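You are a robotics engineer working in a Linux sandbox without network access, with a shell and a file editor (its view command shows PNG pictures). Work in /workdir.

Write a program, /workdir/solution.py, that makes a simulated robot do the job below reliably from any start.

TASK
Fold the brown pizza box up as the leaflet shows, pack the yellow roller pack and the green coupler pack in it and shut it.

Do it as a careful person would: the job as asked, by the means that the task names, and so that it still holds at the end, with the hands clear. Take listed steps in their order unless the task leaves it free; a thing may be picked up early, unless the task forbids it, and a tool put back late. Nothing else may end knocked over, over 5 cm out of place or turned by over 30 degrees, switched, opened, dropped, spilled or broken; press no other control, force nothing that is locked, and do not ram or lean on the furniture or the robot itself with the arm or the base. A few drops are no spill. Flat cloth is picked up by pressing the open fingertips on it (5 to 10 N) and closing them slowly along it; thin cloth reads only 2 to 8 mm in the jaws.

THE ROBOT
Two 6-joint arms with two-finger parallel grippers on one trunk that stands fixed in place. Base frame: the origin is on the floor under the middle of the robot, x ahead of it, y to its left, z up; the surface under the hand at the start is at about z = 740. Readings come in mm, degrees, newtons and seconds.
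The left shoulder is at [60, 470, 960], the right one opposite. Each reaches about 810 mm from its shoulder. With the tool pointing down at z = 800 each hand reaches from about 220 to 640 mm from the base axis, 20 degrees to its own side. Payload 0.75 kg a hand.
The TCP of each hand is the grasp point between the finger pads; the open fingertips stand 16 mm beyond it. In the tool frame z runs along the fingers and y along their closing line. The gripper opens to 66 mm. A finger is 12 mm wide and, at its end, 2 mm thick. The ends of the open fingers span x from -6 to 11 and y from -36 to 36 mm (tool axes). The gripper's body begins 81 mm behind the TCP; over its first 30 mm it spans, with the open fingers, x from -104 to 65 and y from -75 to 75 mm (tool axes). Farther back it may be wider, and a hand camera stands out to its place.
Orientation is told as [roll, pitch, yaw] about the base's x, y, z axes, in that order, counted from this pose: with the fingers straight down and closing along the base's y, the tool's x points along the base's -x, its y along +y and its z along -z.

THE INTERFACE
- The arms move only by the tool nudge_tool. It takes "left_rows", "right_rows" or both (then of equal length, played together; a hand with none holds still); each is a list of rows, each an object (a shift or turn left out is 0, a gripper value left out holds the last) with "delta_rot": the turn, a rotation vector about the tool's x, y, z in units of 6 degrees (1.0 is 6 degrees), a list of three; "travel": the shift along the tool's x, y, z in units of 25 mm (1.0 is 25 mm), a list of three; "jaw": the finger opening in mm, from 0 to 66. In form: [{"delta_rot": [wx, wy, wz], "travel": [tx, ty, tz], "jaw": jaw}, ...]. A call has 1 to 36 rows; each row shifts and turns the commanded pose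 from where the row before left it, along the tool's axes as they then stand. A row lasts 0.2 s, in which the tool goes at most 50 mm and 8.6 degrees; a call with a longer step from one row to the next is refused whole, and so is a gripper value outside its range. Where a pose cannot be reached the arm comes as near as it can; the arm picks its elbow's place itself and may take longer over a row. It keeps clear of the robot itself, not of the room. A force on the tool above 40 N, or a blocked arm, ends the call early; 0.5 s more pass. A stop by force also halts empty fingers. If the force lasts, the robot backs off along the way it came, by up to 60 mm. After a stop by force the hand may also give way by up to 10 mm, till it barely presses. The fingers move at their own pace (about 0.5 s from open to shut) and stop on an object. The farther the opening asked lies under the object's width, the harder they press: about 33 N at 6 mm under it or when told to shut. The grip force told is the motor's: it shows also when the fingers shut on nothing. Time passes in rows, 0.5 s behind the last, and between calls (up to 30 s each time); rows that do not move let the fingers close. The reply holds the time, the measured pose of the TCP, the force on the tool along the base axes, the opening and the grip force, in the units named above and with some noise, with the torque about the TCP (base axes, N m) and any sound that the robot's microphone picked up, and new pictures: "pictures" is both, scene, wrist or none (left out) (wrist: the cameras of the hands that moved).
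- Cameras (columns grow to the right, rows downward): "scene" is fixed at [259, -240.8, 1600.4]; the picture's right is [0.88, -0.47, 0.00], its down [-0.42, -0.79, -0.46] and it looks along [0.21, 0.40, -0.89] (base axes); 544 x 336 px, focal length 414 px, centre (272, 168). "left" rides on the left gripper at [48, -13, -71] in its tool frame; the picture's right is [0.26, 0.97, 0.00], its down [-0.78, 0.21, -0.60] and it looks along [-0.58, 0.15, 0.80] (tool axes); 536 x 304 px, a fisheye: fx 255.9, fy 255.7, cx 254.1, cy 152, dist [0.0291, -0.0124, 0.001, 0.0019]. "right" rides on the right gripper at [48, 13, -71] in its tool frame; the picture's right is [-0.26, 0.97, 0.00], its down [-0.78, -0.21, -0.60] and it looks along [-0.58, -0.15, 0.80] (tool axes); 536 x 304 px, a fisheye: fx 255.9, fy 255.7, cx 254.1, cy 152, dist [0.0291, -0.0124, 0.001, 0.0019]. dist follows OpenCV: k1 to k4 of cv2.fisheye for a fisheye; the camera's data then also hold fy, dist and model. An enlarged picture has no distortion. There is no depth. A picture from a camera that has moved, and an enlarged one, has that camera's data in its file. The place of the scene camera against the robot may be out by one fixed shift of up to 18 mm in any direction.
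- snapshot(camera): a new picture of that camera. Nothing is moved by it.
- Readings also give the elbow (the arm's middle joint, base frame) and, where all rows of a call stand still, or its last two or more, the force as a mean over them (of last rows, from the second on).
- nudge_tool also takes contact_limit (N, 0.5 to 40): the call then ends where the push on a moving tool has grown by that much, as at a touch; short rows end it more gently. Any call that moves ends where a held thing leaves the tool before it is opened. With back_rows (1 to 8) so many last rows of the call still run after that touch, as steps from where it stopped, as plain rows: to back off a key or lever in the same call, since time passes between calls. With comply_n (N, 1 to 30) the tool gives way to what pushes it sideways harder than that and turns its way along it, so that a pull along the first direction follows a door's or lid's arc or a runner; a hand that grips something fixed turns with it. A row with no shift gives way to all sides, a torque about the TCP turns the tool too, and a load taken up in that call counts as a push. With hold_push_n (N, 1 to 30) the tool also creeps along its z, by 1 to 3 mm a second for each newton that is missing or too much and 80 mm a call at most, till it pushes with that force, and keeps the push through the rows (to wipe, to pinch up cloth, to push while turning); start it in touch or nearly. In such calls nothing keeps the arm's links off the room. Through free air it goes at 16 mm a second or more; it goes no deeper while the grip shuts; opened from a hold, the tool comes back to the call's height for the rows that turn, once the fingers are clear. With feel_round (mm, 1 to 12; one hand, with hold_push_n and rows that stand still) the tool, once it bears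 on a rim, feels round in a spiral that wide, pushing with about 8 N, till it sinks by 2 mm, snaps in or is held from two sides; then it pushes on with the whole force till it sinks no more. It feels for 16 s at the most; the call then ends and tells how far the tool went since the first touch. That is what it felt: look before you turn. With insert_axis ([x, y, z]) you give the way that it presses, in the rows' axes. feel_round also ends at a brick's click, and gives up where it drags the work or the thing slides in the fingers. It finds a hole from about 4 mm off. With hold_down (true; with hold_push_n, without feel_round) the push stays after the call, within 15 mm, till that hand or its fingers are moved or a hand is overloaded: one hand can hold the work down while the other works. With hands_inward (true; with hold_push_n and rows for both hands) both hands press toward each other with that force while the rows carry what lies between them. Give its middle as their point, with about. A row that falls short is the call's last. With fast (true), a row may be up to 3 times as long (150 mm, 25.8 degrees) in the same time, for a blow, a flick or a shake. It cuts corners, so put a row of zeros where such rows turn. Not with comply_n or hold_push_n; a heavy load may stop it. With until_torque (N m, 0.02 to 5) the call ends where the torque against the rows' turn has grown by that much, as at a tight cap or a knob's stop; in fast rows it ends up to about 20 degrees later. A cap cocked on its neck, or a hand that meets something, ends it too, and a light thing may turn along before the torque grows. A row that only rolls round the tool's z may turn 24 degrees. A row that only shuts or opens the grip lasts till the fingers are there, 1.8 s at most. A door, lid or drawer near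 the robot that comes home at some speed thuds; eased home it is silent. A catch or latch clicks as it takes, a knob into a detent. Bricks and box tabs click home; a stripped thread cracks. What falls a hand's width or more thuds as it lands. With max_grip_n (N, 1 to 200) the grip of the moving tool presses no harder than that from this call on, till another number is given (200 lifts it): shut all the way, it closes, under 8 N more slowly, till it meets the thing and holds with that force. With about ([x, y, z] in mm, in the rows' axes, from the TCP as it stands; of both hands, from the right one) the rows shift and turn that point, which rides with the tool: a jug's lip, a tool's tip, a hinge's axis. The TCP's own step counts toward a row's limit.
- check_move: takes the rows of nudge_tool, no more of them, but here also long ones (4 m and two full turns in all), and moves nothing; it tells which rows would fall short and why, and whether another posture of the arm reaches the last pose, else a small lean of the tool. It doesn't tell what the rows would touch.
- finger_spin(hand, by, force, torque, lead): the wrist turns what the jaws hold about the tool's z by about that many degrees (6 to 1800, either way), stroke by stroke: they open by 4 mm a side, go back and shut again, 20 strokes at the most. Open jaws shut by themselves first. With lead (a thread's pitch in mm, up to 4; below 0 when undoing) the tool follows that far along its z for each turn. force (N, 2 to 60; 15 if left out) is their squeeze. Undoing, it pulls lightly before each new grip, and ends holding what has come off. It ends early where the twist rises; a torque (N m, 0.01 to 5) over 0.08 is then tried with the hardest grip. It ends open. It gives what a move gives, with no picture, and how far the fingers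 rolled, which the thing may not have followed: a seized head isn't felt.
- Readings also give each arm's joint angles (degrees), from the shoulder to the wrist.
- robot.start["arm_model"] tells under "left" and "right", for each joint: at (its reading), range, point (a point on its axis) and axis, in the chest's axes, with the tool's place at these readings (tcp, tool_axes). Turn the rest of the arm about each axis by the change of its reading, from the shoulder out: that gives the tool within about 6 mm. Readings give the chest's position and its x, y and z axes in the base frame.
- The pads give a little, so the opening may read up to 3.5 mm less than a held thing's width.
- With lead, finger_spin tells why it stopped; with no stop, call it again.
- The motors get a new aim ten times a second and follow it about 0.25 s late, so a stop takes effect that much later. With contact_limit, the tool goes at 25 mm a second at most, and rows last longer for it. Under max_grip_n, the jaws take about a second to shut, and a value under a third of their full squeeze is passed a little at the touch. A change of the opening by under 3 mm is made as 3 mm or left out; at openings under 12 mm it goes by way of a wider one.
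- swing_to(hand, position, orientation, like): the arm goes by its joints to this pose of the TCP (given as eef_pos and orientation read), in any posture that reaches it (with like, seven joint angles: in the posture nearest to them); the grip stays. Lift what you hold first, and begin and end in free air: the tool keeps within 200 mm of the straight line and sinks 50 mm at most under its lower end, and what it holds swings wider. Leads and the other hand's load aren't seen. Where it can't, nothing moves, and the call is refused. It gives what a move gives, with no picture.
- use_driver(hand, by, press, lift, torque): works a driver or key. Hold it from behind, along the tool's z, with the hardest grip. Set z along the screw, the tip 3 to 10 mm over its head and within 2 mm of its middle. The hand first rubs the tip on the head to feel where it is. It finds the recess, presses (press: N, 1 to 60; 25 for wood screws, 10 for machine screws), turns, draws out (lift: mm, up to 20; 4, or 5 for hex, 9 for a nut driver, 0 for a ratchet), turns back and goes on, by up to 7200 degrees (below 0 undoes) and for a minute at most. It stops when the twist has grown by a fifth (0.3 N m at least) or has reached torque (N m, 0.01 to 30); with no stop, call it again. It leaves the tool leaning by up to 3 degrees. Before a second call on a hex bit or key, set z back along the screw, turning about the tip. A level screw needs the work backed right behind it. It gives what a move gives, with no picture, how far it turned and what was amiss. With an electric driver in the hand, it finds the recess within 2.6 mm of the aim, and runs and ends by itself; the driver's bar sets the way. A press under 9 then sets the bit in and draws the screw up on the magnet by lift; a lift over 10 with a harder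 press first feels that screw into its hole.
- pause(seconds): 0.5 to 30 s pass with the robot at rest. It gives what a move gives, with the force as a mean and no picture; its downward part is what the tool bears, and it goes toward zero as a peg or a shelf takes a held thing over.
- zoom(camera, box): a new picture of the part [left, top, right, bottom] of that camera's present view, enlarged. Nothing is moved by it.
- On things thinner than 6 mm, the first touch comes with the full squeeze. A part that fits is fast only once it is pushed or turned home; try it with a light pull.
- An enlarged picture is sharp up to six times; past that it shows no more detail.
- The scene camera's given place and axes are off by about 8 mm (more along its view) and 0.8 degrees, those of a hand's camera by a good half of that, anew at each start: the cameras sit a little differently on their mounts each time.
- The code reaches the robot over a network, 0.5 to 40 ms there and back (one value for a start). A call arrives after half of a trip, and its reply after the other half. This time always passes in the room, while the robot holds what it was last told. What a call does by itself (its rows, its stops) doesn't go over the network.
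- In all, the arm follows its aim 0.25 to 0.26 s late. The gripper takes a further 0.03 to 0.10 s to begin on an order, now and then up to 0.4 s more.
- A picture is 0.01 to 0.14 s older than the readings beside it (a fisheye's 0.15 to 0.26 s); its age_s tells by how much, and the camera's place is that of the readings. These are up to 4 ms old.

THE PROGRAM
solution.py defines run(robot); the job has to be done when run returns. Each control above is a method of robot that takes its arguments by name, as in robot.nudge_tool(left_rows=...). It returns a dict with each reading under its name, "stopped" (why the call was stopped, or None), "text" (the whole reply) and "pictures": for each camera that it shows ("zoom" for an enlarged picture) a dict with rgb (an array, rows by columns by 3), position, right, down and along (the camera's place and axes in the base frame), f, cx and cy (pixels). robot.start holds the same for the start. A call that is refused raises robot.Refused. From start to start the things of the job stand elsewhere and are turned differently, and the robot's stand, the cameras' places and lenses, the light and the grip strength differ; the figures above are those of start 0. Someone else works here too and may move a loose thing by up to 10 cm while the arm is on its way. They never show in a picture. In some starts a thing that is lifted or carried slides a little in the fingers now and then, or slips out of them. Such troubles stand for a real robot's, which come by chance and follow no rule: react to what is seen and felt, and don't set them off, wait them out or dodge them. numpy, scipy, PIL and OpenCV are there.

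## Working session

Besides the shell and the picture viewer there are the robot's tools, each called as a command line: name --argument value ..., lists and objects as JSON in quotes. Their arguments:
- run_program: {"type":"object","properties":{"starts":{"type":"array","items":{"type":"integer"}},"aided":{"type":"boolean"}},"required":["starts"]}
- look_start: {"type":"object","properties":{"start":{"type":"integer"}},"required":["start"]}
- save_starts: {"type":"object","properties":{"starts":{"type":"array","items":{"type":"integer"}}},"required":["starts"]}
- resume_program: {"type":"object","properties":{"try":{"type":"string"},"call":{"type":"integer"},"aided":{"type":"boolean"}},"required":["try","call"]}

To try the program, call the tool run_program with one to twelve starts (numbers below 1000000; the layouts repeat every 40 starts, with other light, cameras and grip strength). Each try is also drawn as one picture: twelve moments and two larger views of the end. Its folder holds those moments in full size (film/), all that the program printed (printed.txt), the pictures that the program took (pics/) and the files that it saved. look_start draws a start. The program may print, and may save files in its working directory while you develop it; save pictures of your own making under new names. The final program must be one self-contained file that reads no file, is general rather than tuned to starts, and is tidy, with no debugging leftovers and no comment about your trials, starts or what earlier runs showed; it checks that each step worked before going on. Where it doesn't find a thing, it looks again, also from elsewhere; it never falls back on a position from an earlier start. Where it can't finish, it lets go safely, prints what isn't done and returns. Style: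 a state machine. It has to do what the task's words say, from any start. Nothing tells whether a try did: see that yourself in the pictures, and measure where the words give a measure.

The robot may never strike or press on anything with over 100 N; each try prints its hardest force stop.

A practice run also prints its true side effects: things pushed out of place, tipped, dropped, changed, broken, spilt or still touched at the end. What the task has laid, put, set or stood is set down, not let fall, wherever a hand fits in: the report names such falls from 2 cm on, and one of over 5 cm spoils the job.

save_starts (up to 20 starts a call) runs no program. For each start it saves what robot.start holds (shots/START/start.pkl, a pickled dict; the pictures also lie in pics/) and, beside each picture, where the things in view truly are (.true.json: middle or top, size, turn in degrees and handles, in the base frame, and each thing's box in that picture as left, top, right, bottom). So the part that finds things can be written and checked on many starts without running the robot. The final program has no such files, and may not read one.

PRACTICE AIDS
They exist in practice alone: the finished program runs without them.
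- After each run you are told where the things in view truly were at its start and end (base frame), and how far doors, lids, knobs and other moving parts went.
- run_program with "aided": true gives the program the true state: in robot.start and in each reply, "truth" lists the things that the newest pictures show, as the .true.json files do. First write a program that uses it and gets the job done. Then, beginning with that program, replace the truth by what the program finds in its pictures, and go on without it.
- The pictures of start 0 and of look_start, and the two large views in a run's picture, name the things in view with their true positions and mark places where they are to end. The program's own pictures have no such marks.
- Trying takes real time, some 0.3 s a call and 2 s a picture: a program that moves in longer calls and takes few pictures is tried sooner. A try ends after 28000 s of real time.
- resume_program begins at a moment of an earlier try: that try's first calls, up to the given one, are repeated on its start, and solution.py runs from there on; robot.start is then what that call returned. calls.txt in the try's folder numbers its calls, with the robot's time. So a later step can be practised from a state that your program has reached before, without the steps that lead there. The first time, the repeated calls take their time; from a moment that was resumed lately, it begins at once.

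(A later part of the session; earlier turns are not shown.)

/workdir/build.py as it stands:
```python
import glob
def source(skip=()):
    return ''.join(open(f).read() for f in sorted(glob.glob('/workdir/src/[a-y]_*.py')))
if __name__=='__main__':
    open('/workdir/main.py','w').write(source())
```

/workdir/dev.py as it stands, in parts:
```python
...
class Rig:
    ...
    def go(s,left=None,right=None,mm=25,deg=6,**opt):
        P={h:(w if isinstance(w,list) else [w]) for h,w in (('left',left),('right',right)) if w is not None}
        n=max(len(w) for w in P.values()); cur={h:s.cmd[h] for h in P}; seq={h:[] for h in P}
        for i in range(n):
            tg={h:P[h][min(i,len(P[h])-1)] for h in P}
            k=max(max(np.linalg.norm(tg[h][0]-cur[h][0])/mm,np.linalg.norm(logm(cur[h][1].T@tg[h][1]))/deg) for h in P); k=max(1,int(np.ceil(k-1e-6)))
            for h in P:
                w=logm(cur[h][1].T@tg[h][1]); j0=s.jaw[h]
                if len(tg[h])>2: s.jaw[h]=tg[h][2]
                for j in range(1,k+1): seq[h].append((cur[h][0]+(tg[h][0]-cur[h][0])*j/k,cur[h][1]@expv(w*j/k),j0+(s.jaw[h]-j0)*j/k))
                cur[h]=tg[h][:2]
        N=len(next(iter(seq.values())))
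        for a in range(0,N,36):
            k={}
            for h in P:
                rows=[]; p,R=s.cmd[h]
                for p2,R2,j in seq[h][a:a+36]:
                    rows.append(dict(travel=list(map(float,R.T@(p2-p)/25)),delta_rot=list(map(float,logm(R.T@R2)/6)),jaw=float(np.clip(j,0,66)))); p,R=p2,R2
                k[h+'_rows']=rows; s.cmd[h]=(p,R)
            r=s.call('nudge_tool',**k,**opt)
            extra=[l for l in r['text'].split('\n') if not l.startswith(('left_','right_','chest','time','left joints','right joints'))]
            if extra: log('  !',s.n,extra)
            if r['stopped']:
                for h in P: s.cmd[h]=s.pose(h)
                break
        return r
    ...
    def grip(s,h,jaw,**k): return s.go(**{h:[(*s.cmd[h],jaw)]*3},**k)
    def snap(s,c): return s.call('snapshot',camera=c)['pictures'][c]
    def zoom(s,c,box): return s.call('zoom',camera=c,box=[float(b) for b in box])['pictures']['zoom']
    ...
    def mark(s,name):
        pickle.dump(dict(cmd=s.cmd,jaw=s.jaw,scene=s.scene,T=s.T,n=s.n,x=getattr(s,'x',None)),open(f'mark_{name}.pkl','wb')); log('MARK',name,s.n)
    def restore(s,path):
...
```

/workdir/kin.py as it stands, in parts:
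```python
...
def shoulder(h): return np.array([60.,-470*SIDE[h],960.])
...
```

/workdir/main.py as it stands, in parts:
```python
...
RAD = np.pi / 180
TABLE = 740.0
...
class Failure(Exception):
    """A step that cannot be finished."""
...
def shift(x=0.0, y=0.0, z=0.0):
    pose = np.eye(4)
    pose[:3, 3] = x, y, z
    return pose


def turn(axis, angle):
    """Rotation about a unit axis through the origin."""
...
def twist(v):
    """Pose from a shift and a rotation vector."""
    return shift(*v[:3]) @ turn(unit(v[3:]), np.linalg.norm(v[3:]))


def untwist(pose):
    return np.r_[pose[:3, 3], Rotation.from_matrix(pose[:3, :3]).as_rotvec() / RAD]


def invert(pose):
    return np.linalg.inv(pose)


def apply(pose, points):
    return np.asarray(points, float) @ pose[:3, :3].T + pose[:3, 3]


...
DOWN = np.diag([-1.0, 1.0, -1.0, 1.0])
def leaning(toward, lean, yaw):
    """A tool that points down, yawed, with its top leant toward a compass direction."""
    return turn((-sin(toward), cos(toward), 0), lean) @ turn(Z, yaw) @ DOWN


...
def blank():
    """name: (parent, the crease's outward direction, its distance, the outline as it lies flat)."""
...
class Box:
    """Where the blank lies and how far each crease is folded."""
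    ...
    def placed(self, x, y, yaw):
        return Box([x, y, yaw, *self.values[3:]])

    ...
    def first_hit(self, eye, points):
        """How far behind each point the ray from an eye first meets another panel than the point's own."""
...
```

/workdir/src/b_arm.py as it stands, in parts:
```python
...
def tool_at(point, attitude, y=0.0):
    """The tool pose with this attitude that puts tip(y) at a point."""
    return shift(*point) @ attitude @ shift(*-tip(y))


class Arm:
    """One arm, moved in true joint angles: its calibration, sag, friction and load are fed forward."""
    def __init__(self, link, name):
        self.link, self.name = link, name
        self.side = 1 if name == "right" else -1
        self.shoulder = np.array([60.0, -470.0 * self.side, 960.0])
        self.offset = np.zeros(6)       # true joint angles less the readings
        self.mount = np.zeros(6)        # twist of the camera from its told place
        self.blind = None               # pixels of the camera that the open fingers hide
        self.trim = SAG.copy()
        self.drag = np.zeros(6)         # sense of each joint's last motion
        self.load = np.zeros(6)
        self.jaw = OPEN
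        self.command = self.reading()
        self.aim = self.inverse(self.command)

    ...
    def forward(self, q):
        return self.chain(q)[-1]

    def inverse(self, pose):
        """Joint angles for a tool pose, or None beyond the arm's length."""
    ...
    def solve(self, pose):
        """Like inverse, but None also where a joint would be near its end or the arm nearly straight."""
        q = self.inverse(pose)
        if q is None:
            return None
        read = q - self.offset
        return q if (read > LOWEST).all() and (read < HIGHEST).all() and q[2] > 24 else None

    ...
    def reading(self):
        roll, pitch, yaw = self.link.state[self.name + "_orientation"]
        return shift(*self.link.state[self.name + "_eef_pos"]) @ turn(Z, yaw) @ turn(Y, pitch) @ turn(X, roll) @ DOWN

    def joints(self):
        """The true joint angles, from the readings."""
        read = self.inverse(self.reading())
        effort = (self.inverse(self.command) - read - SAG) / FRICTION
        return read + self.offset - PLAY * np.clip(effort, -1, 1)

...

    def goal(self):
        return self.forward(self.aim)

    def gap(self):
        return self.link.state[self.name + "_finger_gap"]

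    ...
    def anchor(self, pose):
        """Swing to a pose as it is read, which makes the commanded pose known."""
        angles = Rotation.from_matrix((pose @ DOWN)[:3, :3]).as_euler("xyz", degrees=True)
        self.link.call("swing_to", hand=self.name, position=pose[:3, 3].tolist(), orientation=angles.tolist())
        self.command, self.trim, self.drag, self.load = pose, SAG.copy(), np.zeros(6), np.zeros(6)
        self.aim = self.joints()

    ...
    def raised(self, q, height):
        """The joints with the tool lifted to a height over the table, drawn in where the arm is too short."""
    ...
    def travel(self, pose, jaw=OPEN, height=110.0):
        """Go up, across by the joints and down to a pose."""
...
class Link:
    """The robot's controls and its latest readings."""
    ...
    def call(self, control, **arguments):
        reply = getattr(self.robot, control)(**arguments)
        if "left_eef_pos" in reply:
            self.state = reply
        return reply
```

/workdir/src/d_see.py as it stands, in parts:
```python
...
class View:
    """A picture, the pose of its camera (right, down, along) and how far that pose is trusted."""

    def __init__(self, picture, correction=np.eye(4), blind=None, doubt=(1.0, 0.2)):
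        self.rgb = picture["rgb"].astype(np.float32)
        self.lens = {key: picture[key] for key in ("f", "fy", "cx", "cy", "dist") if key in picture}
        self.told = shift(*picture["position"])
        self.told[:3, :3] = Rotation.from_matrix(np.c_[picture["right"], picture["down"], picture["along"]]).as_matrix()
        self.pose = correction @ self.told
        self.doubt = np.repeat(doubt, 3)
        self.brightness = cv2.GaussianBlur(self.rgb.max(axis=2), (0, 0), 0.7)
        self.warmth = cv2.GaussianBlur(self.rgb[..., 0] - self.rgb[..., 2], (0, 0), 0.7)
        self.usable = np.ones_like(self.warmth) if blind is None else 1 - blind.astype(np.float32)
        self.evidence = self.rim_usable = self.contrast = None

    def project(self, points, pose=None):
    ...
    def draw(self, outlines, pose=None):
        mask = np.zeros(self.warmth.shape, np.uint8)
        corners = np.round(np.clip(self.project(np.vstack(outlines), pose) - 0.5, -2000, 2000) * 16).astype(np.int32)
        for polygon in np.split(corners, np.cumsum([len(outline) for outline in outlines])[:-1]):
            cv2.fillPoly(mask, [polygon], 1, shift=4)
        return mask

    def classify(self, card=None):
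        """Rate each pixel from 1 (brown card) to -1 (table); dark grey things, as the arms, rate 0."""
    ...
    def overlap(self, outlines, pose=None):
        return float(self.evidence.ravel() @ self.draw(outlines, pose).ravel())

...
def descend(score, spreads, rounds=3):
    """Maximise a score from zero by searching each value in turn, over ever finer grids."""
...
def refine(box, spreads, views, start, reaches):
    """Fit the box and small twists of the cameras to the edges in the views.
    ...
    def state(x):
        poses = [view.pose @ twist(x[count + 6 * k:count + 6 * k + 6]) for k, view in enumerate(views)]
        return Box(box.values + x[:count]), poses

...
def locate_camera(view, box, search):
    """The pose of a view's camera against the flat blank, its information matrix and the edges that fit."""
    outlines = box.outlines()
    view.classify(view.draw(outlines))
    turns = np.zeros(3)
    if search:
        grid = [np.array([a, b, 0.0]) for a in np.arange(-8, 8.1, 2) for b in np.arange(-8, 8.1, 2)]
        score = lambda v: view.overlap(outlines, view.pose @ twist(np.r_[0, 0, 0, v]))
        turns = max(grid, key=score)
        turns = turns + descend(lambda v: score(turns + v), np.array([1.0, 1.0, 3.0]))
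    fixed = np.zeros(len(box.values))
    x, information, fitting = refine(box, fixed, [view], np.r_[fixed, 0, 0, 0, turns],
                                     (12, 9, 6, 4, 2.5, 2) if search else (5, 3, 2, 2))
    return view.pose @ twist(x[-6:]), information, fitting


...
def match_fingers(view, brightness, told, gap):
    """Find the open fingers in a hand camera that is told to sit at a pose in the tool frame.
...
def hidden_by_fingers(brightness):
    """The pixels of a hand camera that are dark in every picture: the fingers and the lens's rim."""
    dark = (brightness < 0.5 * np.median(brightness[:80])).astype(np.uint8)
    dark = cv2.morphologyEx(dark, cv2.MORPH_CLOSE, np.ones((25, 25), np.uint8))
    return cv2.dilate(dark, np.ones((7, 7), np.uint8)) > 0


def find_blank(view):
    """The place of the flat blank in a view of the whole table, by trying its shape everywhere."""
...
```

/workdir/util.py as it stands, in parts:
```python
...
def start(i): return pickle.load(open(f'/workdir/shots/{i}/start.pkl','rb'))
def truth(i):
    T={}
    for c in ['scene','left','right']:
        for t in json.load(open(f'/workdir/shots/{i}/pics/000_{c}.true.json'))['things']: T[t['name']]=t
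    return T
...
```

View /workdir/start0/pics/000_scene.png

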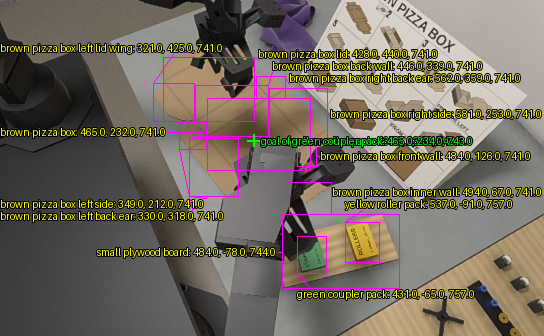

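```bash
cd /workdir && cat t6.py; ls view | tail -40; ls runs; ls runs/012_start6; cat mont.py; cat kin.py
```

```text
from fitlib import *
import sys
np.set_printoptions(precision=2,suppress=True,linewidth=220)
def grav(h,q):
    p,R,ax,pts=fk(h,q,True)
    ms=[(0.8,pts[1]*0.3+pts[2]*0.7,2),(0.7,pts[2]*0.5+pts[3]*0.5,4),(0.9,pts[3]+R[:,2]*85,6)]
    t=np.zeros(6)
    for m,c,k in ms: t[:k]+=np.cross(ax[:k],c-pts[:k])@[0,0,-9.81*m]/1000
    return t
out=pickle.load(open(sys.argv[1]+'/fric.pkl','rb'))
for h in SIDE:
    O=[o for o in out if o[0]==h]; S=np.array([o[2] for o in O]); E=np.array([o[3]-o[4] for o in O]); G=np.array([grav(h,o[3]) for o in O])
    for j in range(1,5):
        A=np.c_[np.ones(len(O)),S[:,j],G[:,j]-G[:,j].mean(),S[:,j]*(G[:,j]-G[:,j].mean())]; x=np.linalg.lstsq(A,E[:,j],rcond=None)[0]; print(h,j,x,np.std(E[:,j]-A@x).round(2),G[:,j].mean().round(2),G[:,j].std().round(2))
a.png
b.png
003_start6
004_start6
005_start6
006_start6
007_start6
008_start6
009_start6
010_start6
011_start6
012_start6
013_start6
014_start6
015_start6
calls.txt
film
film.png
log.txt
mark_end.pkl
mark_ready.pkl
pics
printed.txt
rec.pkl
solution.py
import sys, numpy as np, cv2
def mont(files, cols, out, scale=1.0, labels=None):
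    ims=[cv2.imread(f) if isinstance(f,str) else f for f in files]
    ims=[cv2.resize(i,None,fx=scale,fy=scale,interpolation=cv2.INTER_AREA if scale<1 else cv2.INTER_CUBIC) for i in ims]
    h=max(i.shape[0] for i in ims); w=max(i.shape[1] for i in ims)
    rows=(len(ims)+cols-1)//cols
    M=np.zeros((rows*h,cols*w,3),np.uint8)
    for k,i in enumerate(ims):
        r,c=divmod(k,cols); M[r*h:r*h+i.shape[0],c*w:c*w+i.shape[1]]=i
        l=labels[k] if labels else (files[k].split('/')[-1][:-4] if isinstance(files[k],str) else str(k))
        cv2.putText(M,str(l),(c*w+3,r*h+14),cv2.FONT_HERSHEY_SIMPLEX,0.5,(0,0,0),3)
        cv2.putText(M,str(l),(c*w+3,r*h+14),cv2.FONT_HERSHEY_SIMPLEX,0.5,(0,255,255),1)
    cv2.imwrite(out,M)
if __name__=='__main__':
    mont(sys.argv[4:],int(sys.argv[2]),sys.argv[1],float(sys.argv[3]))
import numpy as np
from scipy.spatial.transform import Rotation as Rot
D=np.pi/180
def rx(a): c,s=np.cos(a*D),np.sin(a*D); return np.array([[1,0,0],[0,c,-s],[0,s,c]])
def ry(a): c,s=np.cos(a*D),np.sin(a*D); return np.array([[c,0,s],[0,1,0],[-s,0,c]])
def rz(a): c,s=np.cos(a*D),np.sin(a*D); return np.array([[c,-s,0],[s,c,0],[0,0,1]])
DOWN=np.diag([-1.,1,-1])
def rpy(o): return rz(o[2])@ry(o[1])@rx(o[0])@DOWN
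def expv(v): return Rot.from_rotvec(np.asarray(v,float)*D).as_matrix()
def logm(R): return Rot.from_matrix(R).as_rotvec()/D
FIX=np.array([[0,0,1.],[0,1,0],[-1,0,0]])
SIDE={'left':-1,'right':1}
UP=np.array([59.55,0,300.]); FORE=300.; HAND=199.7
def shoulder(h): return np.array([60.,-470*SIDE[h],960.])
def fk(h,q,full=False):
    s=SIDE[h]; p0=shoulder(h)
    R1=rz(s*q[0]); R2=R1@ry(q[1]); p1=p0+R2@UP
    R3=R2@ry(q[2]-90); p2=p1+R3[:,0]*FORE
    R4=R3@rx(s*q[3]); R5=R4@ry(q[4]); R=R5@rx(s*q[5])@FIX
    p=p2+R[:,2]*HAND
    if not full: return p,R
    ax=np.array([[0,0,s],R1[:,1],R1[:,1],s*R3[:,0],R4[:,1],s*R5[:,0]]); pts=np.array([p0,p0,p1,p2,p2,p2])
    return p,R,ax,pts
def jac(h,q):
    p,R,ax,pts=fk(h,q,True)
    return np.vstack([np.cross(ax,p-pts).T,ax.T])
LO=np.array([-175,-104,2,-175,-105,-175.]); HI=np.array([175,70,178,175,126,175.])
def ik(h,p,R,flip=False):
    s=SIDE[h]; w=p-R[:,2]*HAND-shoulder(h)
    az=np.arctan2(w[1],w[0])/D; r=np.hypot(w[0],w[1]); d=np.hypot(r,w[2]); L=np.hypot(UP[0],UP[2])
    if d>L+FORE-0.01: return None
    a=np.arccos(np.clip((L*L+d*d-FORE**2)/(2*L*d),-1,1))/D; b=np.arccos(np.clip((L*L+FORE**2-d*d)/(2*L*FORE),-1,1))/D
    off=np.arctan2(UP[0],UP[2])/D
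    q1=np.arctan2(r,w[2])/D-a-off; q2=180-b+off
    M=(rz(az)@ry(q1+q2-90)).T@R@FIX.T
    f=-1 if flip else 1
    q4=f*np.arccos(np.clip(M[0,0],-1,1))/D
    q3=np.arctan2(f*M[1,0],-f*M[2,0])/D; q5=np.arctan2(f*M[0,1],f*M[0,2])/D
    return np.array([s*az,q1,q2,s*q3,q4,s*q5])
```

```bash
cd /workdir && cat runs/012_start6/solution.py && cat runs/011_start6/solution.py | head -60; ls pics; ls runs/012_start6/pics; python3 -c "
import util,json
T=util.truth(6)
for k,v in T.items(): print(k,json.dumps(v)[:330])
s=util.start(6); print(s.keys()); print(s['pictures']['left'].keys())
" | cut -c1-420
```

```text
import sys; sys.path.insert(0,'/workdir')
from dev import *
def run(robot):
    g=Fl(robot); g.restore('/workdir/runs/011_start6/mark_c2.pkl')
    try: body(g)
    finally: g.save()
def body(g):
    h='left'
    R0=rx(-20)@lean(0,0,-90); s=np.sign(R0[0,1])
    A=(2.5,s*33,16)
    def tipA(x,z,y=40): return g.w(h,(x,y,z),R0,A,jaw=66)
    def st(t):
        g.see((80,0,20),90); log(g.n,t,'A',g.at(h,A),'F',g.fb(h),g.box(),g.angles())
    g.flow(h,(g.pose(h)[0]+[10,0,50],g.pose(h)[1])); g.flow(h,tipA(150,70),joint=True); g.see((0,0,0),200); rebase(g)
    Rr=lean(-115,38,-115+180)
    hold=lambda z: g.w('right',(-25,-35,z),Rr,jaw=66)
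    g.flow('right',hold(90),mm=40,deg=6,joint=True); g.flow('right',hold(14)); g.fix('right'); g.flow('right',hold(4),mm=3,F=(0,0,-18)); log('hold',g.at('right'),g.fb('right'))
    def P(th):
        c,sn=np.cos(th*D),np.sin(th*D)
        if th<=90: return tipA(91.5+53.4*c+1.5*sn,1.5+53.4*sn-14)
        return tipA(91.5+40*c+1.5*sn,1.5+40*sn-1.5*c)
    g.flow(h,tipA(152,8)); g.fix(h); st('down'); g.mark('ready')
    lo=25
    for hi in (70,90,110,130,150,168):
        g.flow(h,[P(t) for t in range(lo,hi+1,5)],mm=6); st(hi)
        lo=max(25,int(0.5*hi-20))
        g.flow(h,[P(t) for t in range(hi,lo-1,-5)],mm=8); st('free')
    g.call('pause',seconds=20); st('wait'); g.mark('end')
import sys; sys.path.insert(0,'/workdir')
from dev import *
def run(robot):
    g=Fl(robot); g.restore('/workdir/runs/009_start6/mark_pressed.pkl')
    try: body(g)
    finally: g.save()
def body(g):
    h='left'
    R0=rx(-20)@lean(0,0,-90); s=np.sign(R0[0,1])
    def pose(th,gap,xb,z,y=30,jaw=None):
        return g.w(h,(xb,y,z),ry(-th)@R0,(2.5,-s*gap/2,16),jaw=gap if jaw is None else jaw)
    B=lambda gap:(2.5,-s*gap/2,16); A=lambda gap:(2.5,s*gap/2,16)
    G=lambda: g.r['left_finger_gap']
    def st(t):
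        gp=G(); g.see((120,30,20),60); log(g.n,t,'B',g.at(h,B(gp)),'A',g.at(h,A(gp)),'F',g.fb(h),'gap',gp,g.r['left_grasp_force'],g.box()[:2],g.angles())
    for cyc,ths in enumerate([(6,12,14,16,18,20),(8,14,20,26,32,38),(10,20,30,40)]):
        if cyc:
            g.flow(h,pose(-2.6,66,84,14),mm=6,deg=4); g.fix(h); st('above')
            g.flow(h,pose(-2.6,66,84,5),mm=3,F=(0,0,-5))
            g.flow(h,pose(-2.6,66,84,5),mm=3,F=(0,0,-15),tip=B(33)); st('press')
        g.grip(h,30,max_grip_n=9); st('shut')
        gp=G(); xb=g.at(h,B(gp))[0]
        for th in ths:
            g.flow(h,pose(th,gp,xb,5,jaw=30),mm=3,deg=1.5,F=(0,0,-13),tip=B(gp)); st(th)
            if G()<gp-8 and cyc==0: break
        g.flow(h,pose(th,66,84,9),mm=3,deg=1.5); st('open')
        g.mark(f'c{cyc}')
077_zoom.json
077_zoom.png
081_zoom.json
081_zoom.png
090_zoom.json
090_zoom.png
092_zoom.json
092_zoom.png
095_zoom.json
095_zoom.png
097_zoom.json
097_zoom.png
100_zoom.json
100_zoom.png
102_zoom.json
102_zoom.png
105_zoom.json
105_zoom.png
107_zoom.json
107_zoom.png
110_zoom.json
110_zoom.png
112_zoom.json
112_zoom.png
115_zoom.json
115_zoom.png
117_zoom.json
117_zoom.png
120_zoom.json
120_zoom.png
123_zoom.json
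123_zoom.png
brown pizza box {"name": "brown pizza box", "centre": [380.0, 126.0, 741.0], "size": [183.0, 163.0, 3.0], "yaw": -5.0, "tilt": 0, "foot_top_z": [740.0, 743.0], "box": [366, 2, 463, 76]}
yellow roller pack {"name": "yellow roller pack", "centre": [556.0, -203.0, 757.0], "size": [70.0, 46.0, 17.0], "yaw": 99.0, "tilt": 0, "foot_top_z": [749.0, 766.0], "box": [235, 168, 276, 198]}
brown pizza box inside {"name": "brown pizza box inside", "top": [381.0, 128.0, 743.0], "size": [156.0, 126.0], "yaw": -5.0}
green coupler pack {"name": "green coupler pack", "centre": [447.0, -221.0, 757.0], "size": [62.0, 50.0, 16.0], "yaw": 99.0, "tilt": 0, "foot_top_z": [749.0, 765.0], "box": [211, 120, 254, 157]}
brown pizza box back wall {"name": "brown pizza box back wall", "centre": [390.0, 234.0, 741.0], "moves": "turns", "axis": [1.0, -0.08, 0.0], "pivot": [387.0, 208.0, 741.0], "now": -0.0, "shut_open": [90.0, 0.0], "box": [437, 14, 484, 80]}
brown pizza box left back ear {"name": "brown pizza box left back ear", "centre": [272.0, 244.0, 741.0], "handles": [[284.0, 265.0, 741.0]], "moves": "turns", "axis": [1.0, -0.08, 0.0], "pivot": [269.0, 214.0, 741.0], "now": 0.0, "shut_open": [90.0, 0.0], "box": [442, -12, 483, 32]}
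brown pizza box left side {"name": "brown pizza box left side", "centre": [263.0, 136.0, 741.0], "moves": "turns", "axis": [0.08, 1.0, 0.0], "pivot": [289.0, 134.0, 741.0], "now": -0.0, "shut_open": [90.0, 0.0], "box": [366, -29, 464, 39]}
brown pizza box right back ear {"name": "brown pizza box right back ear", "centre": [507.0, 224.0, 741.0], "handles": [[505.0, 247.0, 741.0]], "moves": "turns", "axis": [1.0, -0.08, 0.0], "pivot": [505.0, 194.0, 741.0], "now": 0.0, "shut_open": [90.0, 0.0]}
brown pizza box right side {"name": "brown pizza box right side", "centre": [498.0, 117.0, 741.0], "moves": "turns", "axis": [-0.08, -1.0, 0.0], "pivot": [472.0, 119.0, 741.0], "now": 0.0, "shut_open": [90.0, 0.0], "box": [369, 127, 428, 144]}
brown pizza box lid {"name": "brown pizza box lid", "centre": [398.0, 337.0, 741.0], "moves": "turns", "axis": [1.0, -0.08, 0.0], "pivot": [392.0, 261.0, 741.0], "now": 0.0, "shut_open": [90.0, 0.0], "box": [453, 8, 529, 92]}
brown pizza box front wall {"name": "brown pizza box front wall", "centre": [371.0, 19.0, 741.0], "moves": "turns", "axis": [-1.0, 0.08, 0.0], "pivot": [374.0, 45.0, 741.0], "now": -0.0, "shut_open": [90.0, 0.0], "box": [335, 14, 384, 124]}
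brown pizza box left lid wing {"name": "brown pizza box left lid wing", "centre": [291.0, 349.0, 741.0], "handles": [[276.0, 363.0, 741.0]], "moves": "turns", "axis": [0.08, 1.0, 0.0], "pivot": [312.0, 344.0, 741.0], "now": 0.0, "shut_open": [90.0, 0.0], "box": [464, -10, 523, 48]}
brown pizza box left front ear {"name": "brown pizza box left front ear", "centre": [254.0, 29.0, 741.0], "handles": [[262.0, 6.0, 741.0]], "moves": "turns", "axis": [-1.0, 0.08, 0.0], "pivot": [256.0, 58.0, 741.0], "now": -0.0, "shut_open": [90.0, 0.0], "box": [336, -18, 381, 23]}
brown pizza box right lid wing {"name": "brown pizza box right lid wing", "centre": [506.0, 331.0, 741.0], "handles": [[523.0, 342.0, 741.0]], "moves": "turns", "axis": [-0.08, -1.0, 0.0], "pivot": [485.0, 330.0, 741.0], "now": 0.0, "shut_open": [90.0, 0.0]}
brown pizza box wall top {"name": "brown pizza box wall top", "centre": [369.0, -11.0, 741.0], "moves": "turns", "axis": [-1.0, 0.08, 0.0], "pivot": [369.0, -8.0, 741.0], "now": -0.0, "shut_open": [90.0, 0.0], "box": [334, 20, 351, 122]}
brown pizza box right front ear {"name": "brown pizza box right front ear", "centre": [489.0, 9.0, 741.0], "handles": [[483.0, -13.0, 741.0]], "moves": "turns", "axis": [-1.0, 0.08, 0.0], "pivot": [492.0, 39.0, 741.0], "now": -0.0, "shut_open": [90.0, 0.0], "box": [341, 120, 371, 145]}
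dict_keys(['stopped', 'text', 'time', 'left_eef_pos', 'left_orientation', 'left_contact_force', 'left_moment', 'left_finger_gap', 'left_grasp_force', 'left_joint angles', 'left_elbow', 'right_eef_pos', 'right_orientation', 'right_contact_force', 'right_moment', 'right_finger_gap', 'right_grasp_force', 'right_joint angles', 'right_elbow', 'chest position', 'chest axes', 'pictures', 'arm_model'])
dict_keys(['position', 'right', 'down', 'along', 'f', 'cx', 'cy', 'fy', 'dist', 'model', 'age_s', 'rgb'])
```

View /workdir/runs/012_start6/film.png

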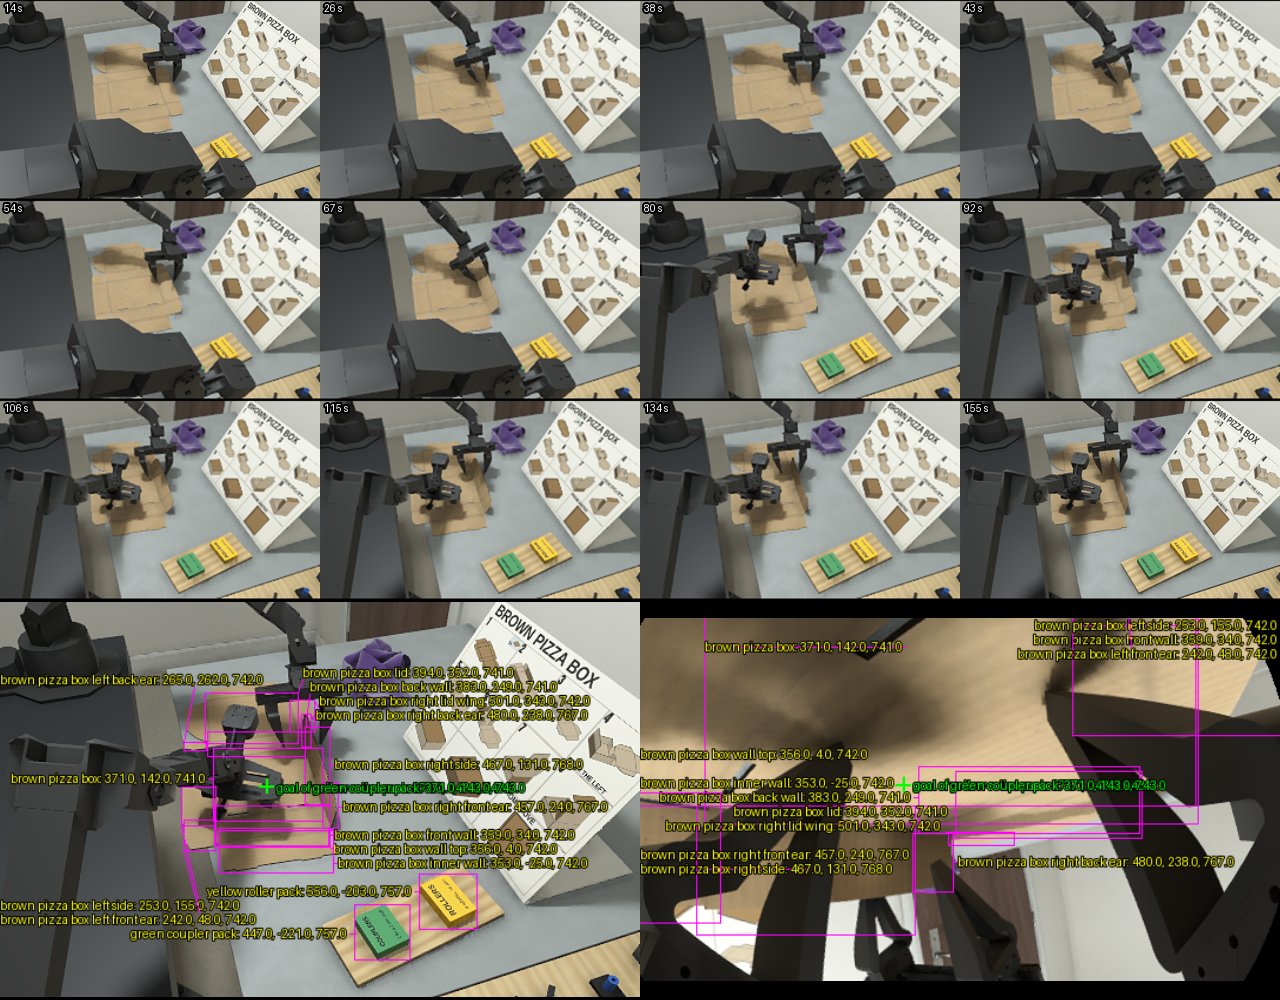

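```bash
cd /workdir && ls runs/003_start6/pics runs/004_start6/pics | head -40; python3 - <<'E'
import cv2,glob
for f in sorted(glob.glob('runs/003_start6/pics/*.png')): print(f,cv2.imread(f).shape)
E
```

```text
runs/003_start6/pics:
000_left.json
000_left.png
000_right.json
000_right.png
000_scene.json
000_scene.png
001_zoom.json
001_zoom.png
002_zoom.json
002_zoom.png
003_zoom.json
003_zoom.png
004_zoom.json
004_zoom.png
005_zoom.json
005_zoom.png
006_zoom.json
006_zoom.png
007_zoom.json
007_zoom.png
008_zoom.json
008_zoom.png
009_zoom.json
009_zoom.png

runs/004_start6/pics:
000_left.json
000_left.png
000_right.json
000_right.png
000_scene.json
000_scene.png
055_right.json
055_right.png
056_zoom.json
056_zoom.png
057_zoom.json
057_zoom.png
runs/003_start6/pics/000_left.png (304, 536, 3)
runs/003_start6/pics/000_right.png (304, 536, 3)
runs/003_start6/pics/000_scene.png (336, 544, 3)
runs/003_start6/pics/001_zoom.png (336, 544, 3)
runs/003_start6/pics/002_zoom.png (336, 544, 3)
runs/003_start6/pics/003_zoom.png (336, 544, 3)
runs/003_start6/pics/004_zoom.png (336, 544, 3)
runs/003_start6/pics/005_zoom.png (336, 544, 3)
runs/003_start6/pics/006_zoom.png (336, 544, 3)
runs/003_start6/pics/007_zoom.png (336, 544, 3)
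runs/003_start6/pics/008_zoom.png (336, 544, 3)
runs/003_start6/pics/009_zoom.png (336, 544, 3)
```

```bash
cd /workdir && python3 mont.py view/a.png 3 0.85 runs/003_start6/pics/00[1-9]_zoom.png
```

```text
(no output)
```

View /workdir/view/a.png

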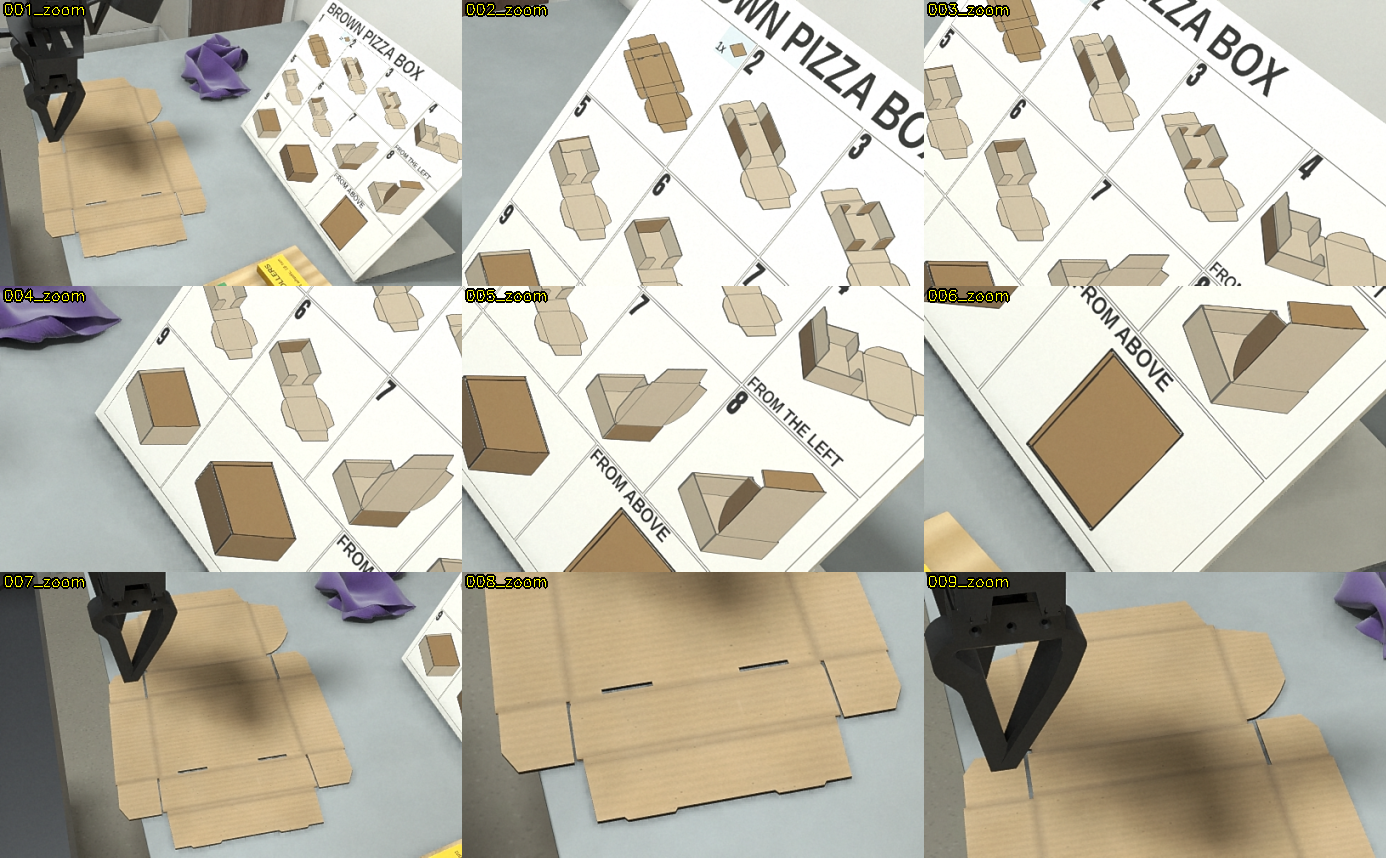

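```bash
cd /workdir && python3 - <<'E'
import re
p='src/d_see.py'; s=open(p).read()
s=s.replace('''    def __init__(self, picture, correction=np.eye(4), blind=None, doubt=(1.0, 0.2)):''','''    def __init__(self, picture, blind=None, doubt=(1.0, 0.2)):''')
s=s.replace('''        self.pose = correction @ self.told
''','''        self.pose = self.told
''')
s=s.replace('''        grid = [np.array([a, b, 0.0]) for a in np.arange(-8, 8.1, 2) for b in np.arange(-8, 8.1, 2)]
''','''        span = np.linspace(-search, search, 11)
        grid = [np.array([a, b, 0.0]) for a in span for b in span]
''')
s=s.replace('''np.array([1.0, 1.0, 3.0]))''','''np.array([search / 8, search / 8, 3.0]))''')
s=s.replace('''    x, information, fitting = refine(box, fixed, [view], np.r_[fixed, 0, 0, 0, turns],
                                     (12, 9, 6, 4, 2.5, 2) if search else (5, 3, 2, 2))''','''    x, information, fitting = refine(box, fixed, [view], np.r_[fixed, 0, 0, 0, turns], (14, 11, 8, 6, 4, 2.5, 2))''')
s=s.replace('''    turns = np.zeros(3)
    if search:
        span = np.linspace(-search, search, 11)
        grid = [np.array([a, b, 0.0]) for a in span for b in span]
        score = lambda v: view.overlap(outlines, view.pose @ twist(np.r_[0, 0, 0, v]))
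        turns = max(grid, key=score)
        turns = turns + descend(lambda v: score(turns + v), np.array([search / 8, search / 8, 3.0]))
''','''
    def score(turns):
        return view.overlap(outlines, view.pose @ twist(np.r_[0, 0, 0, turns]))

    span = np.linspace(-search, search, 11)
    coarse = max((np.array([a, b, 0.0]) for a in span for b in span), key=score)
    turns = coarse + descend(lambda v: score(coarse + v), search * np.array([0.12, 0.12, 0.2]))
''')
open(p,'w').write(s)
p='src/b_arm.py'; s=open(p).read()
s=s.replace('''        self.mount = np.zeros(6)        # twist of the camera from its told place
''','''        self.camera = invert(self.reading()) @ View(link.state["pictures"][name]).told
        self.mount = np.zeros(6)        # twist of the camera from that told place
''')
s=s.replace('''    def goal(self):''','''    def eye(self, pose):
        return pose @ self.camera @ twist(self.mount)

    def rest_pose(self):
        return shift(self.shoulder[0] + 230, self.shoulder[1], TABLE + 270) @ DOWN

    def goal(self):''')
open(p,'w').write(s)
E
cat > src/e_sight.py <<'E'


# ---------------------------------------------------------------- cameras and calibration

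class Sight:
    """The three cameras, and their calibration together with the arms on the flat blank."""

    def __init__(self, link, arms):
        self.link, self.arms = link, arms
        self.whole = View(link.state["pictures"]["scene"])
        self.correction = np.eye(4)     # takes the scene camera's told pose to its true one

    def overview(self):
        view = View(self.link.call("snapshot", camera="scene")["pictures"]["scene"], doubt=(0.3, 0.02))
        view.pose = self.correction @ view.told
        return view

    def close_up(self, points, margin=15):
        """An enlarged scene picture that holds these points."""
        pixels = self.whole.project(points, self.correction @ self.whole.told)
        size = np.array(self.whole.warmth.shape[::-1], float)
        low, high = pixels.min(axis=0) - margin, pixels.max(axis=0) + margin
        span = size * np.clip(((high - low) / size).max(), 1 / 6, 1)
        corner = np.clip((low + high - span) / 2, 0, size - span)
        reply = self.link.call("zoom", camera="scene", box=[*corner.tolist(), *(corner + span).tolist()])
        view = View(reply["pictures"]["zoom"], doubt=(0.3, 0.02))
        view.pose = self.correction @ view.told
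        return view

    def from_hand(self, arm):
        view = View(self.link.call("snapshot", camera=arm.name)["pictures"][arm.name], arm.blind, doubt=(1.2, 0.3))
        view.pose = arm.eye(arm.pose())
        return view

    def viewpoints(self, arm, box, count):
        """Tool poses over the blank that show much of its rim and differ as much as can be in the joints."""
        lens = View(self.link.robot.start["pictures"][arm.name])
        height, width = lens.warmth.shape
        rim = box.rim(apply(box.frame(), 500 * Z))[0]
        rim = rim[np.isinf(box.first_hit(apply(box.frame(), 5000 * Z), rim + 5 * box.rim(Z)[1]))]
        random, found = np.random.default_rng(0), []
        for _ in range(2500):
            point = apply(box.frame(), random.uniform((-110, -270, 60), (50, 280, 130)))
            toward = np.arctan2(*(arm.shoulder - point)[1::-1]) / RAD
            pose = tool_at(point, leaning(toward + random.uniform(-70, 70), random.uniform(0, 35), random.uniform(0, 360)))
            q = arm.solve(pose)
            if q is None or q[2] < 32 or abs(q[5]) > 135 or point[0] < 270:
                continue
            u, v = lens.project(rim, arm.eye(pose)).T
            near = np.linalg.norm(rim - point, axis=1) < 300
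            seen = near & (u > 30) & (u < width - 30) & (v > 15) & (v < 0.55 * height + 0.35 * abs(u - width / 2))
            found.append((seen.sum(), q))
        if len(found) < 3 * count:
            raise Failure(f"the {arm.name} hand cannot get a view of the blank")
        found.sort(key=lambda item: -item[0])
        pool = np.array([q for _, q in found[:max(3 * count, len(found) // 3)]])
        scaled, chosen = pool / [12, 12, 20, 15, 15, 50], [0]
        while len(chosen) < count:
            chosen.append(np.linalg.norm(scaled[:, None] - scaled[chosen], axis=2).min(axis=1).argmax())
        first = arm.raised(pool[0], 190)
        return [arm.forward(q) for q in [first, *sorted(pool[chosen], key=lambda q: q[5])]]

    def survey(self, arm, box, count=10):
        """Pictures of the blank from a hand, each with the joint readings."""
        shots = []
        for pose in self.viewpoints(arm, box, count):
            arm.travel(pose, height=60)
            shots.append((arm.joints() - arm.offset, self.from_hand(arm)))
        arm.travel(arm.rest_pose(), height=130)
        return shots

    def fit_arms(self, box, sightings, fingers):
        """Fit joint offsets, camera mounts and the blank's place to the cameras' poses over the blank."""
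        def misses(x):
            frame = box.placed(*x[24:]).frame()
            parts = [(x[24:] - start[24:]) / [40, 40, 4]]
            for arm, (offset, mount) in zip(self.arms, x[:24].reshape(2, 2, 6)):
                parts += [offset / 2.0, mount / np.repeat([7.0, 0.6], 3), fingers[arm.name](mount) / 2.0]
                seat = arm.camera @ twist(mount)
                parts += [weight @ untwist(invert(frame @ camera) @ arm.forward(q + offset) @ seat)
                          for q, camera, weight in sightings[arm.name]]
            return np.concatenate(parts)

        start = np.r_[np.ravel([(arm.offset, arm.mount) for arm in self.arms]), box.values[:3]]
        x = least_squares(misses, start, loss="cauchy", f_scale=2.5, max_nfev=25).x
        for arm, (offset, mount) in zip(self.arms, x[:24].reshape(2, 2, 6)):
            arm.aim, arm.offset, arm.mount = arm.aim + offset - arm.offset, offset, mount
        return box.placed(*x[24:])

    def calibrate(self, box, shots):
        """Calibrate the arms from their surveys; returns the blank's place and how many pictures agree."""
        fingers, sightings = {}, {arm.name: [] for arm in self.arms}
        for arm in self.arms:
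            views = [view for _, view in shots[arm.name]]
            brightness = np.percentile([view.brightness for view in views], 75, axis=0).astype(np.float32)
            arm.blind = hidden_by_fingers(brightness)
            arm.mount, fingers[arm.name] = match_fingers(views[0], brightness, arm.camera, arm.gap())
        for thorough in (False, True):
            for arm in self.arms:
                kept = sightings[arm.name] = []
                for q, view in shots[arm.name]:
                    view.usable = 1 - arm.blind.astype(np.float32)
                    view.pose, view.doubt = arm.eye(arm.forward(q + arm.offset)), np.repeat([20.0, 5.0], 3)
                    search = 2 if thorough else 6 if len(kept) > 1 else 16
                    camera, information, fitting = locate_camera(view, box, search)
                    if fitting >= 35:
                        spread = np.linalg.inv(information) * 4 + np.diag(np.repeat([1.0, 0.25], 3) ** 2)
                        kept.append((q, invert(box.frame()) @ camera, np.linalg.cholesky(np.linalg.inv(spread)).T))
                        if not thorough and len(kept) in (1, 2, 4):
                            box = self.fit_arms(box, sightings, fingers)
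                box = self.fit_arms(box, sightings, fingers)
        self.errors = {arm.name: np.array([weight @ untwist(invert(box.frame() @ camera) @ arm.eye(arm.forward(q + arm.offset)))
                                           for q, camera, weight in sightings[arm.name]]) for arm in self.arms}
        return box, min(int(np.sum(np.linalg.norm(e.reshape(-1, 6), axis=1) < 5)) for e in self.errors.values())

    def align_scene(self, box):
        """Correct the scene camera's pose so that it sees the flat blank where the hands do."""
        for search in (4.0, 0.3):
            view = self.close_up(np.vstack(box.outlines()), margin=8 + 6 * search)
            view.doubt = np.repeat([20.0, 1.0], 3)
            camera, _, fitting = locate_camera(view, box, search)
            self.correction = camera @ invert(view.told)
        return fitting

    def track(self, box, spreads, views):
        """The box that fits the views best, within spreads (by name) of the given one, and the edges that fit."""
        spreads = np.array([spreads.get(name, 0.0) for name in Box.NAMES])
        for view in views:
            view.classify(view.draw(box.outlines()))

        def score(change):
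            outlines = Box(box.values + change).outlines()
            prior = np.sum((change / np.maximum(spreads, 1e-9)) ** 2)
            return sum(view.overlap(outlines) for view in views) - 12 * prior

        start = np.r_[descend(score, spreads), np.zeros(6 * len(views))]
        x, information, fitting = refine(box, spreads, views, start, (7, 5, 3, 2))
        self.doubts = dict(zip(np.array(Box.NAMES)[spreads > 0], np.sqrt(np.diag(np.linalg.inv(information)))))
        return Box(box.values + x[:len(spreads)]), fitting
E
cat > lab.py <<'E'
"""development wrapper: logging, truth, checkpoints"""
import sys, os, pickle, time, traceback, glob
sys.path.insert(0,'/workdir')
import numpy as np, cv2
import build
open('/workdir/main.py','w').write(build.source()) if open('/workdir/main.py').read()!=build.source() else None
import main as M
np.set_printoptions(precision=1,suppress=True,linewidth=220)
F=None
def log(*a):
    global F
    if F is None: F=open('log.txt','w')
    print(*[round(float(x),1) if isinstance(x,(float,np.floating)) else x for x in a],file=F,flush=True)
def short(n):
    n=n.replace('brown pizza box','').strip().replace('left','near').replace('right','far').replace(' side',' wall').replace('lid wing','wing')
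    return {'':'box','front wall':'front','wall top':'top','inner wall':'inner','back wall':'back','lid flap':'flap'}.get(n,n)
class Spy:
    def __init__(s,robot,n=0):
        s.r=robot; s.start=robot.start; s.Refused=robot.Refused; s.n=n; s.T={}; s.fresh={}; s.time=robot.start.get('time',0); s.note(robot.start); s.pics=0
    def note(s,r):
        if r.get('truth'):
            s.fresh={short(t['name']):t for t in r['truth']}; s.T.update(s.fresh)
        s.time=r.get('time',s.time)
    def __getattr__(s,name):
        f=getattr(s.r,name)
        def g(**k):
            r=f(**k); s.n+=1; s.note(r)
            extra=[l for l in r['text'].split('\n') if l and not l.startswith(('left_','right_','chest','time','left joints','right joints'))]
            if extra and name not in('zoom','snapshot'): log('  !',s.n,name,' | '.join(extra)[:260])
            return r
        return g
    def box(s):
        b=M.Box(); t=s.T['box']; nom={'near wall':(-91.5,0),'far wall':(91.5,0),'back':(0,81.6),'front':(0,-81.6)}
        nm=[k for k in nom if k in s.fresh]
        A=np.array([(0,0)]+[nom[k] for k in nm],float); B=np.array([t['centre'][:2]]+[s.fresh[k]['pivot'][:2] for k in nm])
        yaw=np.angle(np.sum(((B-B.mean(0))@[1,1j])*((A-A.mean(0))@[1,1j]).conj()))/M.RAD if len(nm)>1 else t['yaw']
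        b.values[:2]=B.mean(0)-M.turn(M.Z,yaw)[:2,:2]@A.mean(0); b['yaw']=yaw
        for k in M.CREASES:
            if k in s.T: b[k]=s.T[k]['now']
        return b
    def angles(s): return ' '.join(f"{k}={s.T[k]['now']:.0f}" for k in M.CREASES if k in s.T and abs(s.T[k]['now'])>0.7)+(f" tilt={s.T['box']['tilt']}" if s.T.get('box',{}).get('tilt') else '')
def mark(job,name):
    spy=job.link.robot; job.link.robot=None; st=job.link.state; job.link.state={k:v for k,v in st.items() if k!='pictures'}
    pickle.dump(dict(job=job,n=spy.n,T=spy.T,start={k:v for k,v in spy.start.items()}),open(f'mark_{name}.pkl','wb'))
    job.link.robot=spy; job.link.state=st; log('MARK',name,spy.n,'t',spy.time)
def restore(robot,run,name):
    d=pickle.load(open(glob.glob(f'/workdir/runs/{run}_*/mark_{name}.pkl')[0],'rb')); job=d['job']
    spy=Spy(robot,d['n']); spy.T={**d['T'],**spy.T}; spy.start=d['start']; job.link.robot=spy
    if 'left_eef_pos' in robot.start: job.link.state=robot.start
    return job
def overlay(view,box,name=None,pose=None):
    im=np.ascontiguousarray(view.rgb[...,::-1].astype(np.uint8))
    for o in box.outlines():
        cv2.polylines(im,[np.round(np.clip(view.project(o,pose)-0.5,-2000,2000)*16).astype(np.int32)],True,(255,80,0),1,cv2.LINE_AA,4)
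    if name: cv2.imwrite(name+'.png',im)
    return im
def guard(f,*a):
    try: f(*a)
    except Exception: log(traceback.format_exc()); print('FAILED',traceback.format_exc()[-300:])
E
cat > solution.py <<'E'
import sys; sys.path.insert(0,'/workdir')
from lab import *
def run(robot): guard(body,robot)
def body(robot):
    import types
    spy=Spy(robot); job=types.SimpleNamespace(); link=job.link=M.Link(spy); arms=job.arms=[M.Arm(link,n) for n in('left','right')]; sight=job.sight=M.Sight(link,arms)
    for a in arms: a.anchor(a.rest_pose())
    v=sight.overview(); box,sc=M.find_blank(v); tb=spy.box(); log('blank',box.values[:3],sc,'true',tb.values[:3])
    t=time.time(); shots={a.name:sight.survey(a,box) for a in arms}; log('survey',time.time()-t,spy.time)
    job.box=box; job.shots=shots; job.tb=tb; mark(job,'survey')
    t=time.time(); box,good=sight.calibrate(box,shots); log('cal',time.time()-t,box.values[:3],good)
    for a in arms: log(a.name,a.offset,a.mount,np.linalg.norm(sight.errors[a.name],axis=1))
    log('scene',sight.align_scene(box),M.untwist(M.invert(sight.whole.told)@sight.correction@sight.whole.told))
    job.box=box; job.shots=None; mark(job,'cal')
E
python3 build.py; python3 - <<'E'
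import sys; sys.path.insert(0,'/workdir')
import main as M, kin, util, numpy as np, types, time
np.set_printoptions(precision=1,suppress=True,linewidth=220)
for i in (6,0,25):
    s=util.start(i); link=M.Link(types.SimpleNamespace(start=s)); arms=[M.Arm(link,n) for n in('left','right')]
    sight=M.Sight(link,arms); T=util.truth(i)['brown pizza box']; box=M.Box().placed(*T['centre'][:2],T['yaw'])
    for a in arms:
        print(a.aim-np.array(s[a.name+'_joint angles'])[[0,1,3,4,5,6]], abs(a.forward(a.aim)-a.reading()).max().round(3), a.camera[:3,3], a.inverse(a.rest_pose()))
        t=time.time(); P=sight.viewpoints(a,box,10); print(time.time()-t)
        if i==6: print(np.array([np.r_[M.apply(M.invert(box.frame()),p[:3,3]),a.inverse(p)] for p in P]))
E
```

```text
[ 0.  -0.1  0.1 -0.  -0.1  0. ] 0.0 [ 43.8 -11.3 -65.3] [ -0.  -23.7 123.1  -0.   80.6  -0. ]
0.4302241802215576
[[-106.3   91.3  190.    67.3   -4.1  128.4  -42.2   55.5  108.8]
 [ -74.2   97.3   88.    37.     6.1  143.6  101.5   11.5 -122.8]
 [  43.7  204.4  144.    21.7   16.7  102.6   -2.4   60.  -122.1]
 [-102.1   -4.   113.1   67.9   15.8  115.2  -32.3   44.3  -95. ]
 [ -92.7  174.7  102.5   48.2   -3.7  152.5  -81.8   21.7  -93.8]
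 [-111.7  115.   136.2   39.7  -10.4  147.1   32.8   15.9  -52.9]
 [-107.9  209.9   84.9   14.    -3.8  159.2  100.8   19.7   63.7]
 [ -38.6 -140.8  139.2   56.4   28.4   90.1   20.9   35.6   97.8]
 [ -51.9  261.4  117.9    8.7   -3.4  139.1   19.2   31.5  126.2]
 [  35.2 -160.6  117.3   53.1   59.2   32.5    9.2   81.9  130.3]
 [-106.3   91.3   91.    67.3   11.1  134.5  -56.8   41.4  130.4]]
[ 0.   0.1 -0.  -0.1  0.1  0.1] 0.0 [ 48.2  12.6 -71. ] [  0.  -23.7 123.1   0.   80.6   0. ]
0.2994832992553711
[[ -66.2 -204.6  190.    61.1    8.6  109.7   -7.5   33.5  -18.2]
 [  44.5 -106.8   79.6   47.6   49.1   62.6   23.9   54.3 -116.2]
 [ -87.7  -57.    98.3   74.7   40.5   78.8  -36.5   39.1 -111.8]
 [-102.    34.3   85.1   75.6   63.    35.6  -19.5   57.2  -97.7]
 [ -79.2 -239.   134.5   50.4   11.2  119.3   37.6   31.2  -80.6]
 [  48.2 -127.   131.3   52.7   54.5   38.4   -0.7   84.9  -48.3]
 [   0.2 -248.3  142.1   50.8   25.3   89.1   -3.5   64.5  -26.3]
 [ -66.2 -204.6   94.6   61.1   19.6  115.7  -14.3   16.9  -10.7]
 [  39.7  -72.3   99.9   62.4   47.8   63.9  -30.4   45.7   57.6]
 [  -2.8 -132.8  130.6   49.    31.5   87.9   35.    40.    90.3]
 [ -13.9 -103.   139.7   59.    53.2   39.1    0.1   87.2  132.8]]
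[-0.  -0.1  0.  -0.1 -0.1  0.1] 0.0 [ 48.5 -12.9 -70.9] [ -0.  -23.7 123.1  -0.   80.6  -0. ]
0.48026156425476074
[ 0.   0.   0.  -0.1 -0.1  0.1] 0.0 [ 47.9  12.  -71.2] [  0.  -23.7 123.1   0.   80.6   0. ]
0.2431485652923584
[-0.  -0.   0.1  0.  -0.  -0. ] 0.0 [ 47.8 -13.3 -71.1] [ -0.  -23.7 123.1  -0.   80.6  -0. ]
0.43331384658813477
[ 0.   0.  -0.1 -0.1 -0.   0. ] 0.0 [ 47.4  12.3 -71.1] [  0.  -23.7 123.1   0.   80.6   0. ]
0.3469688892364502
```

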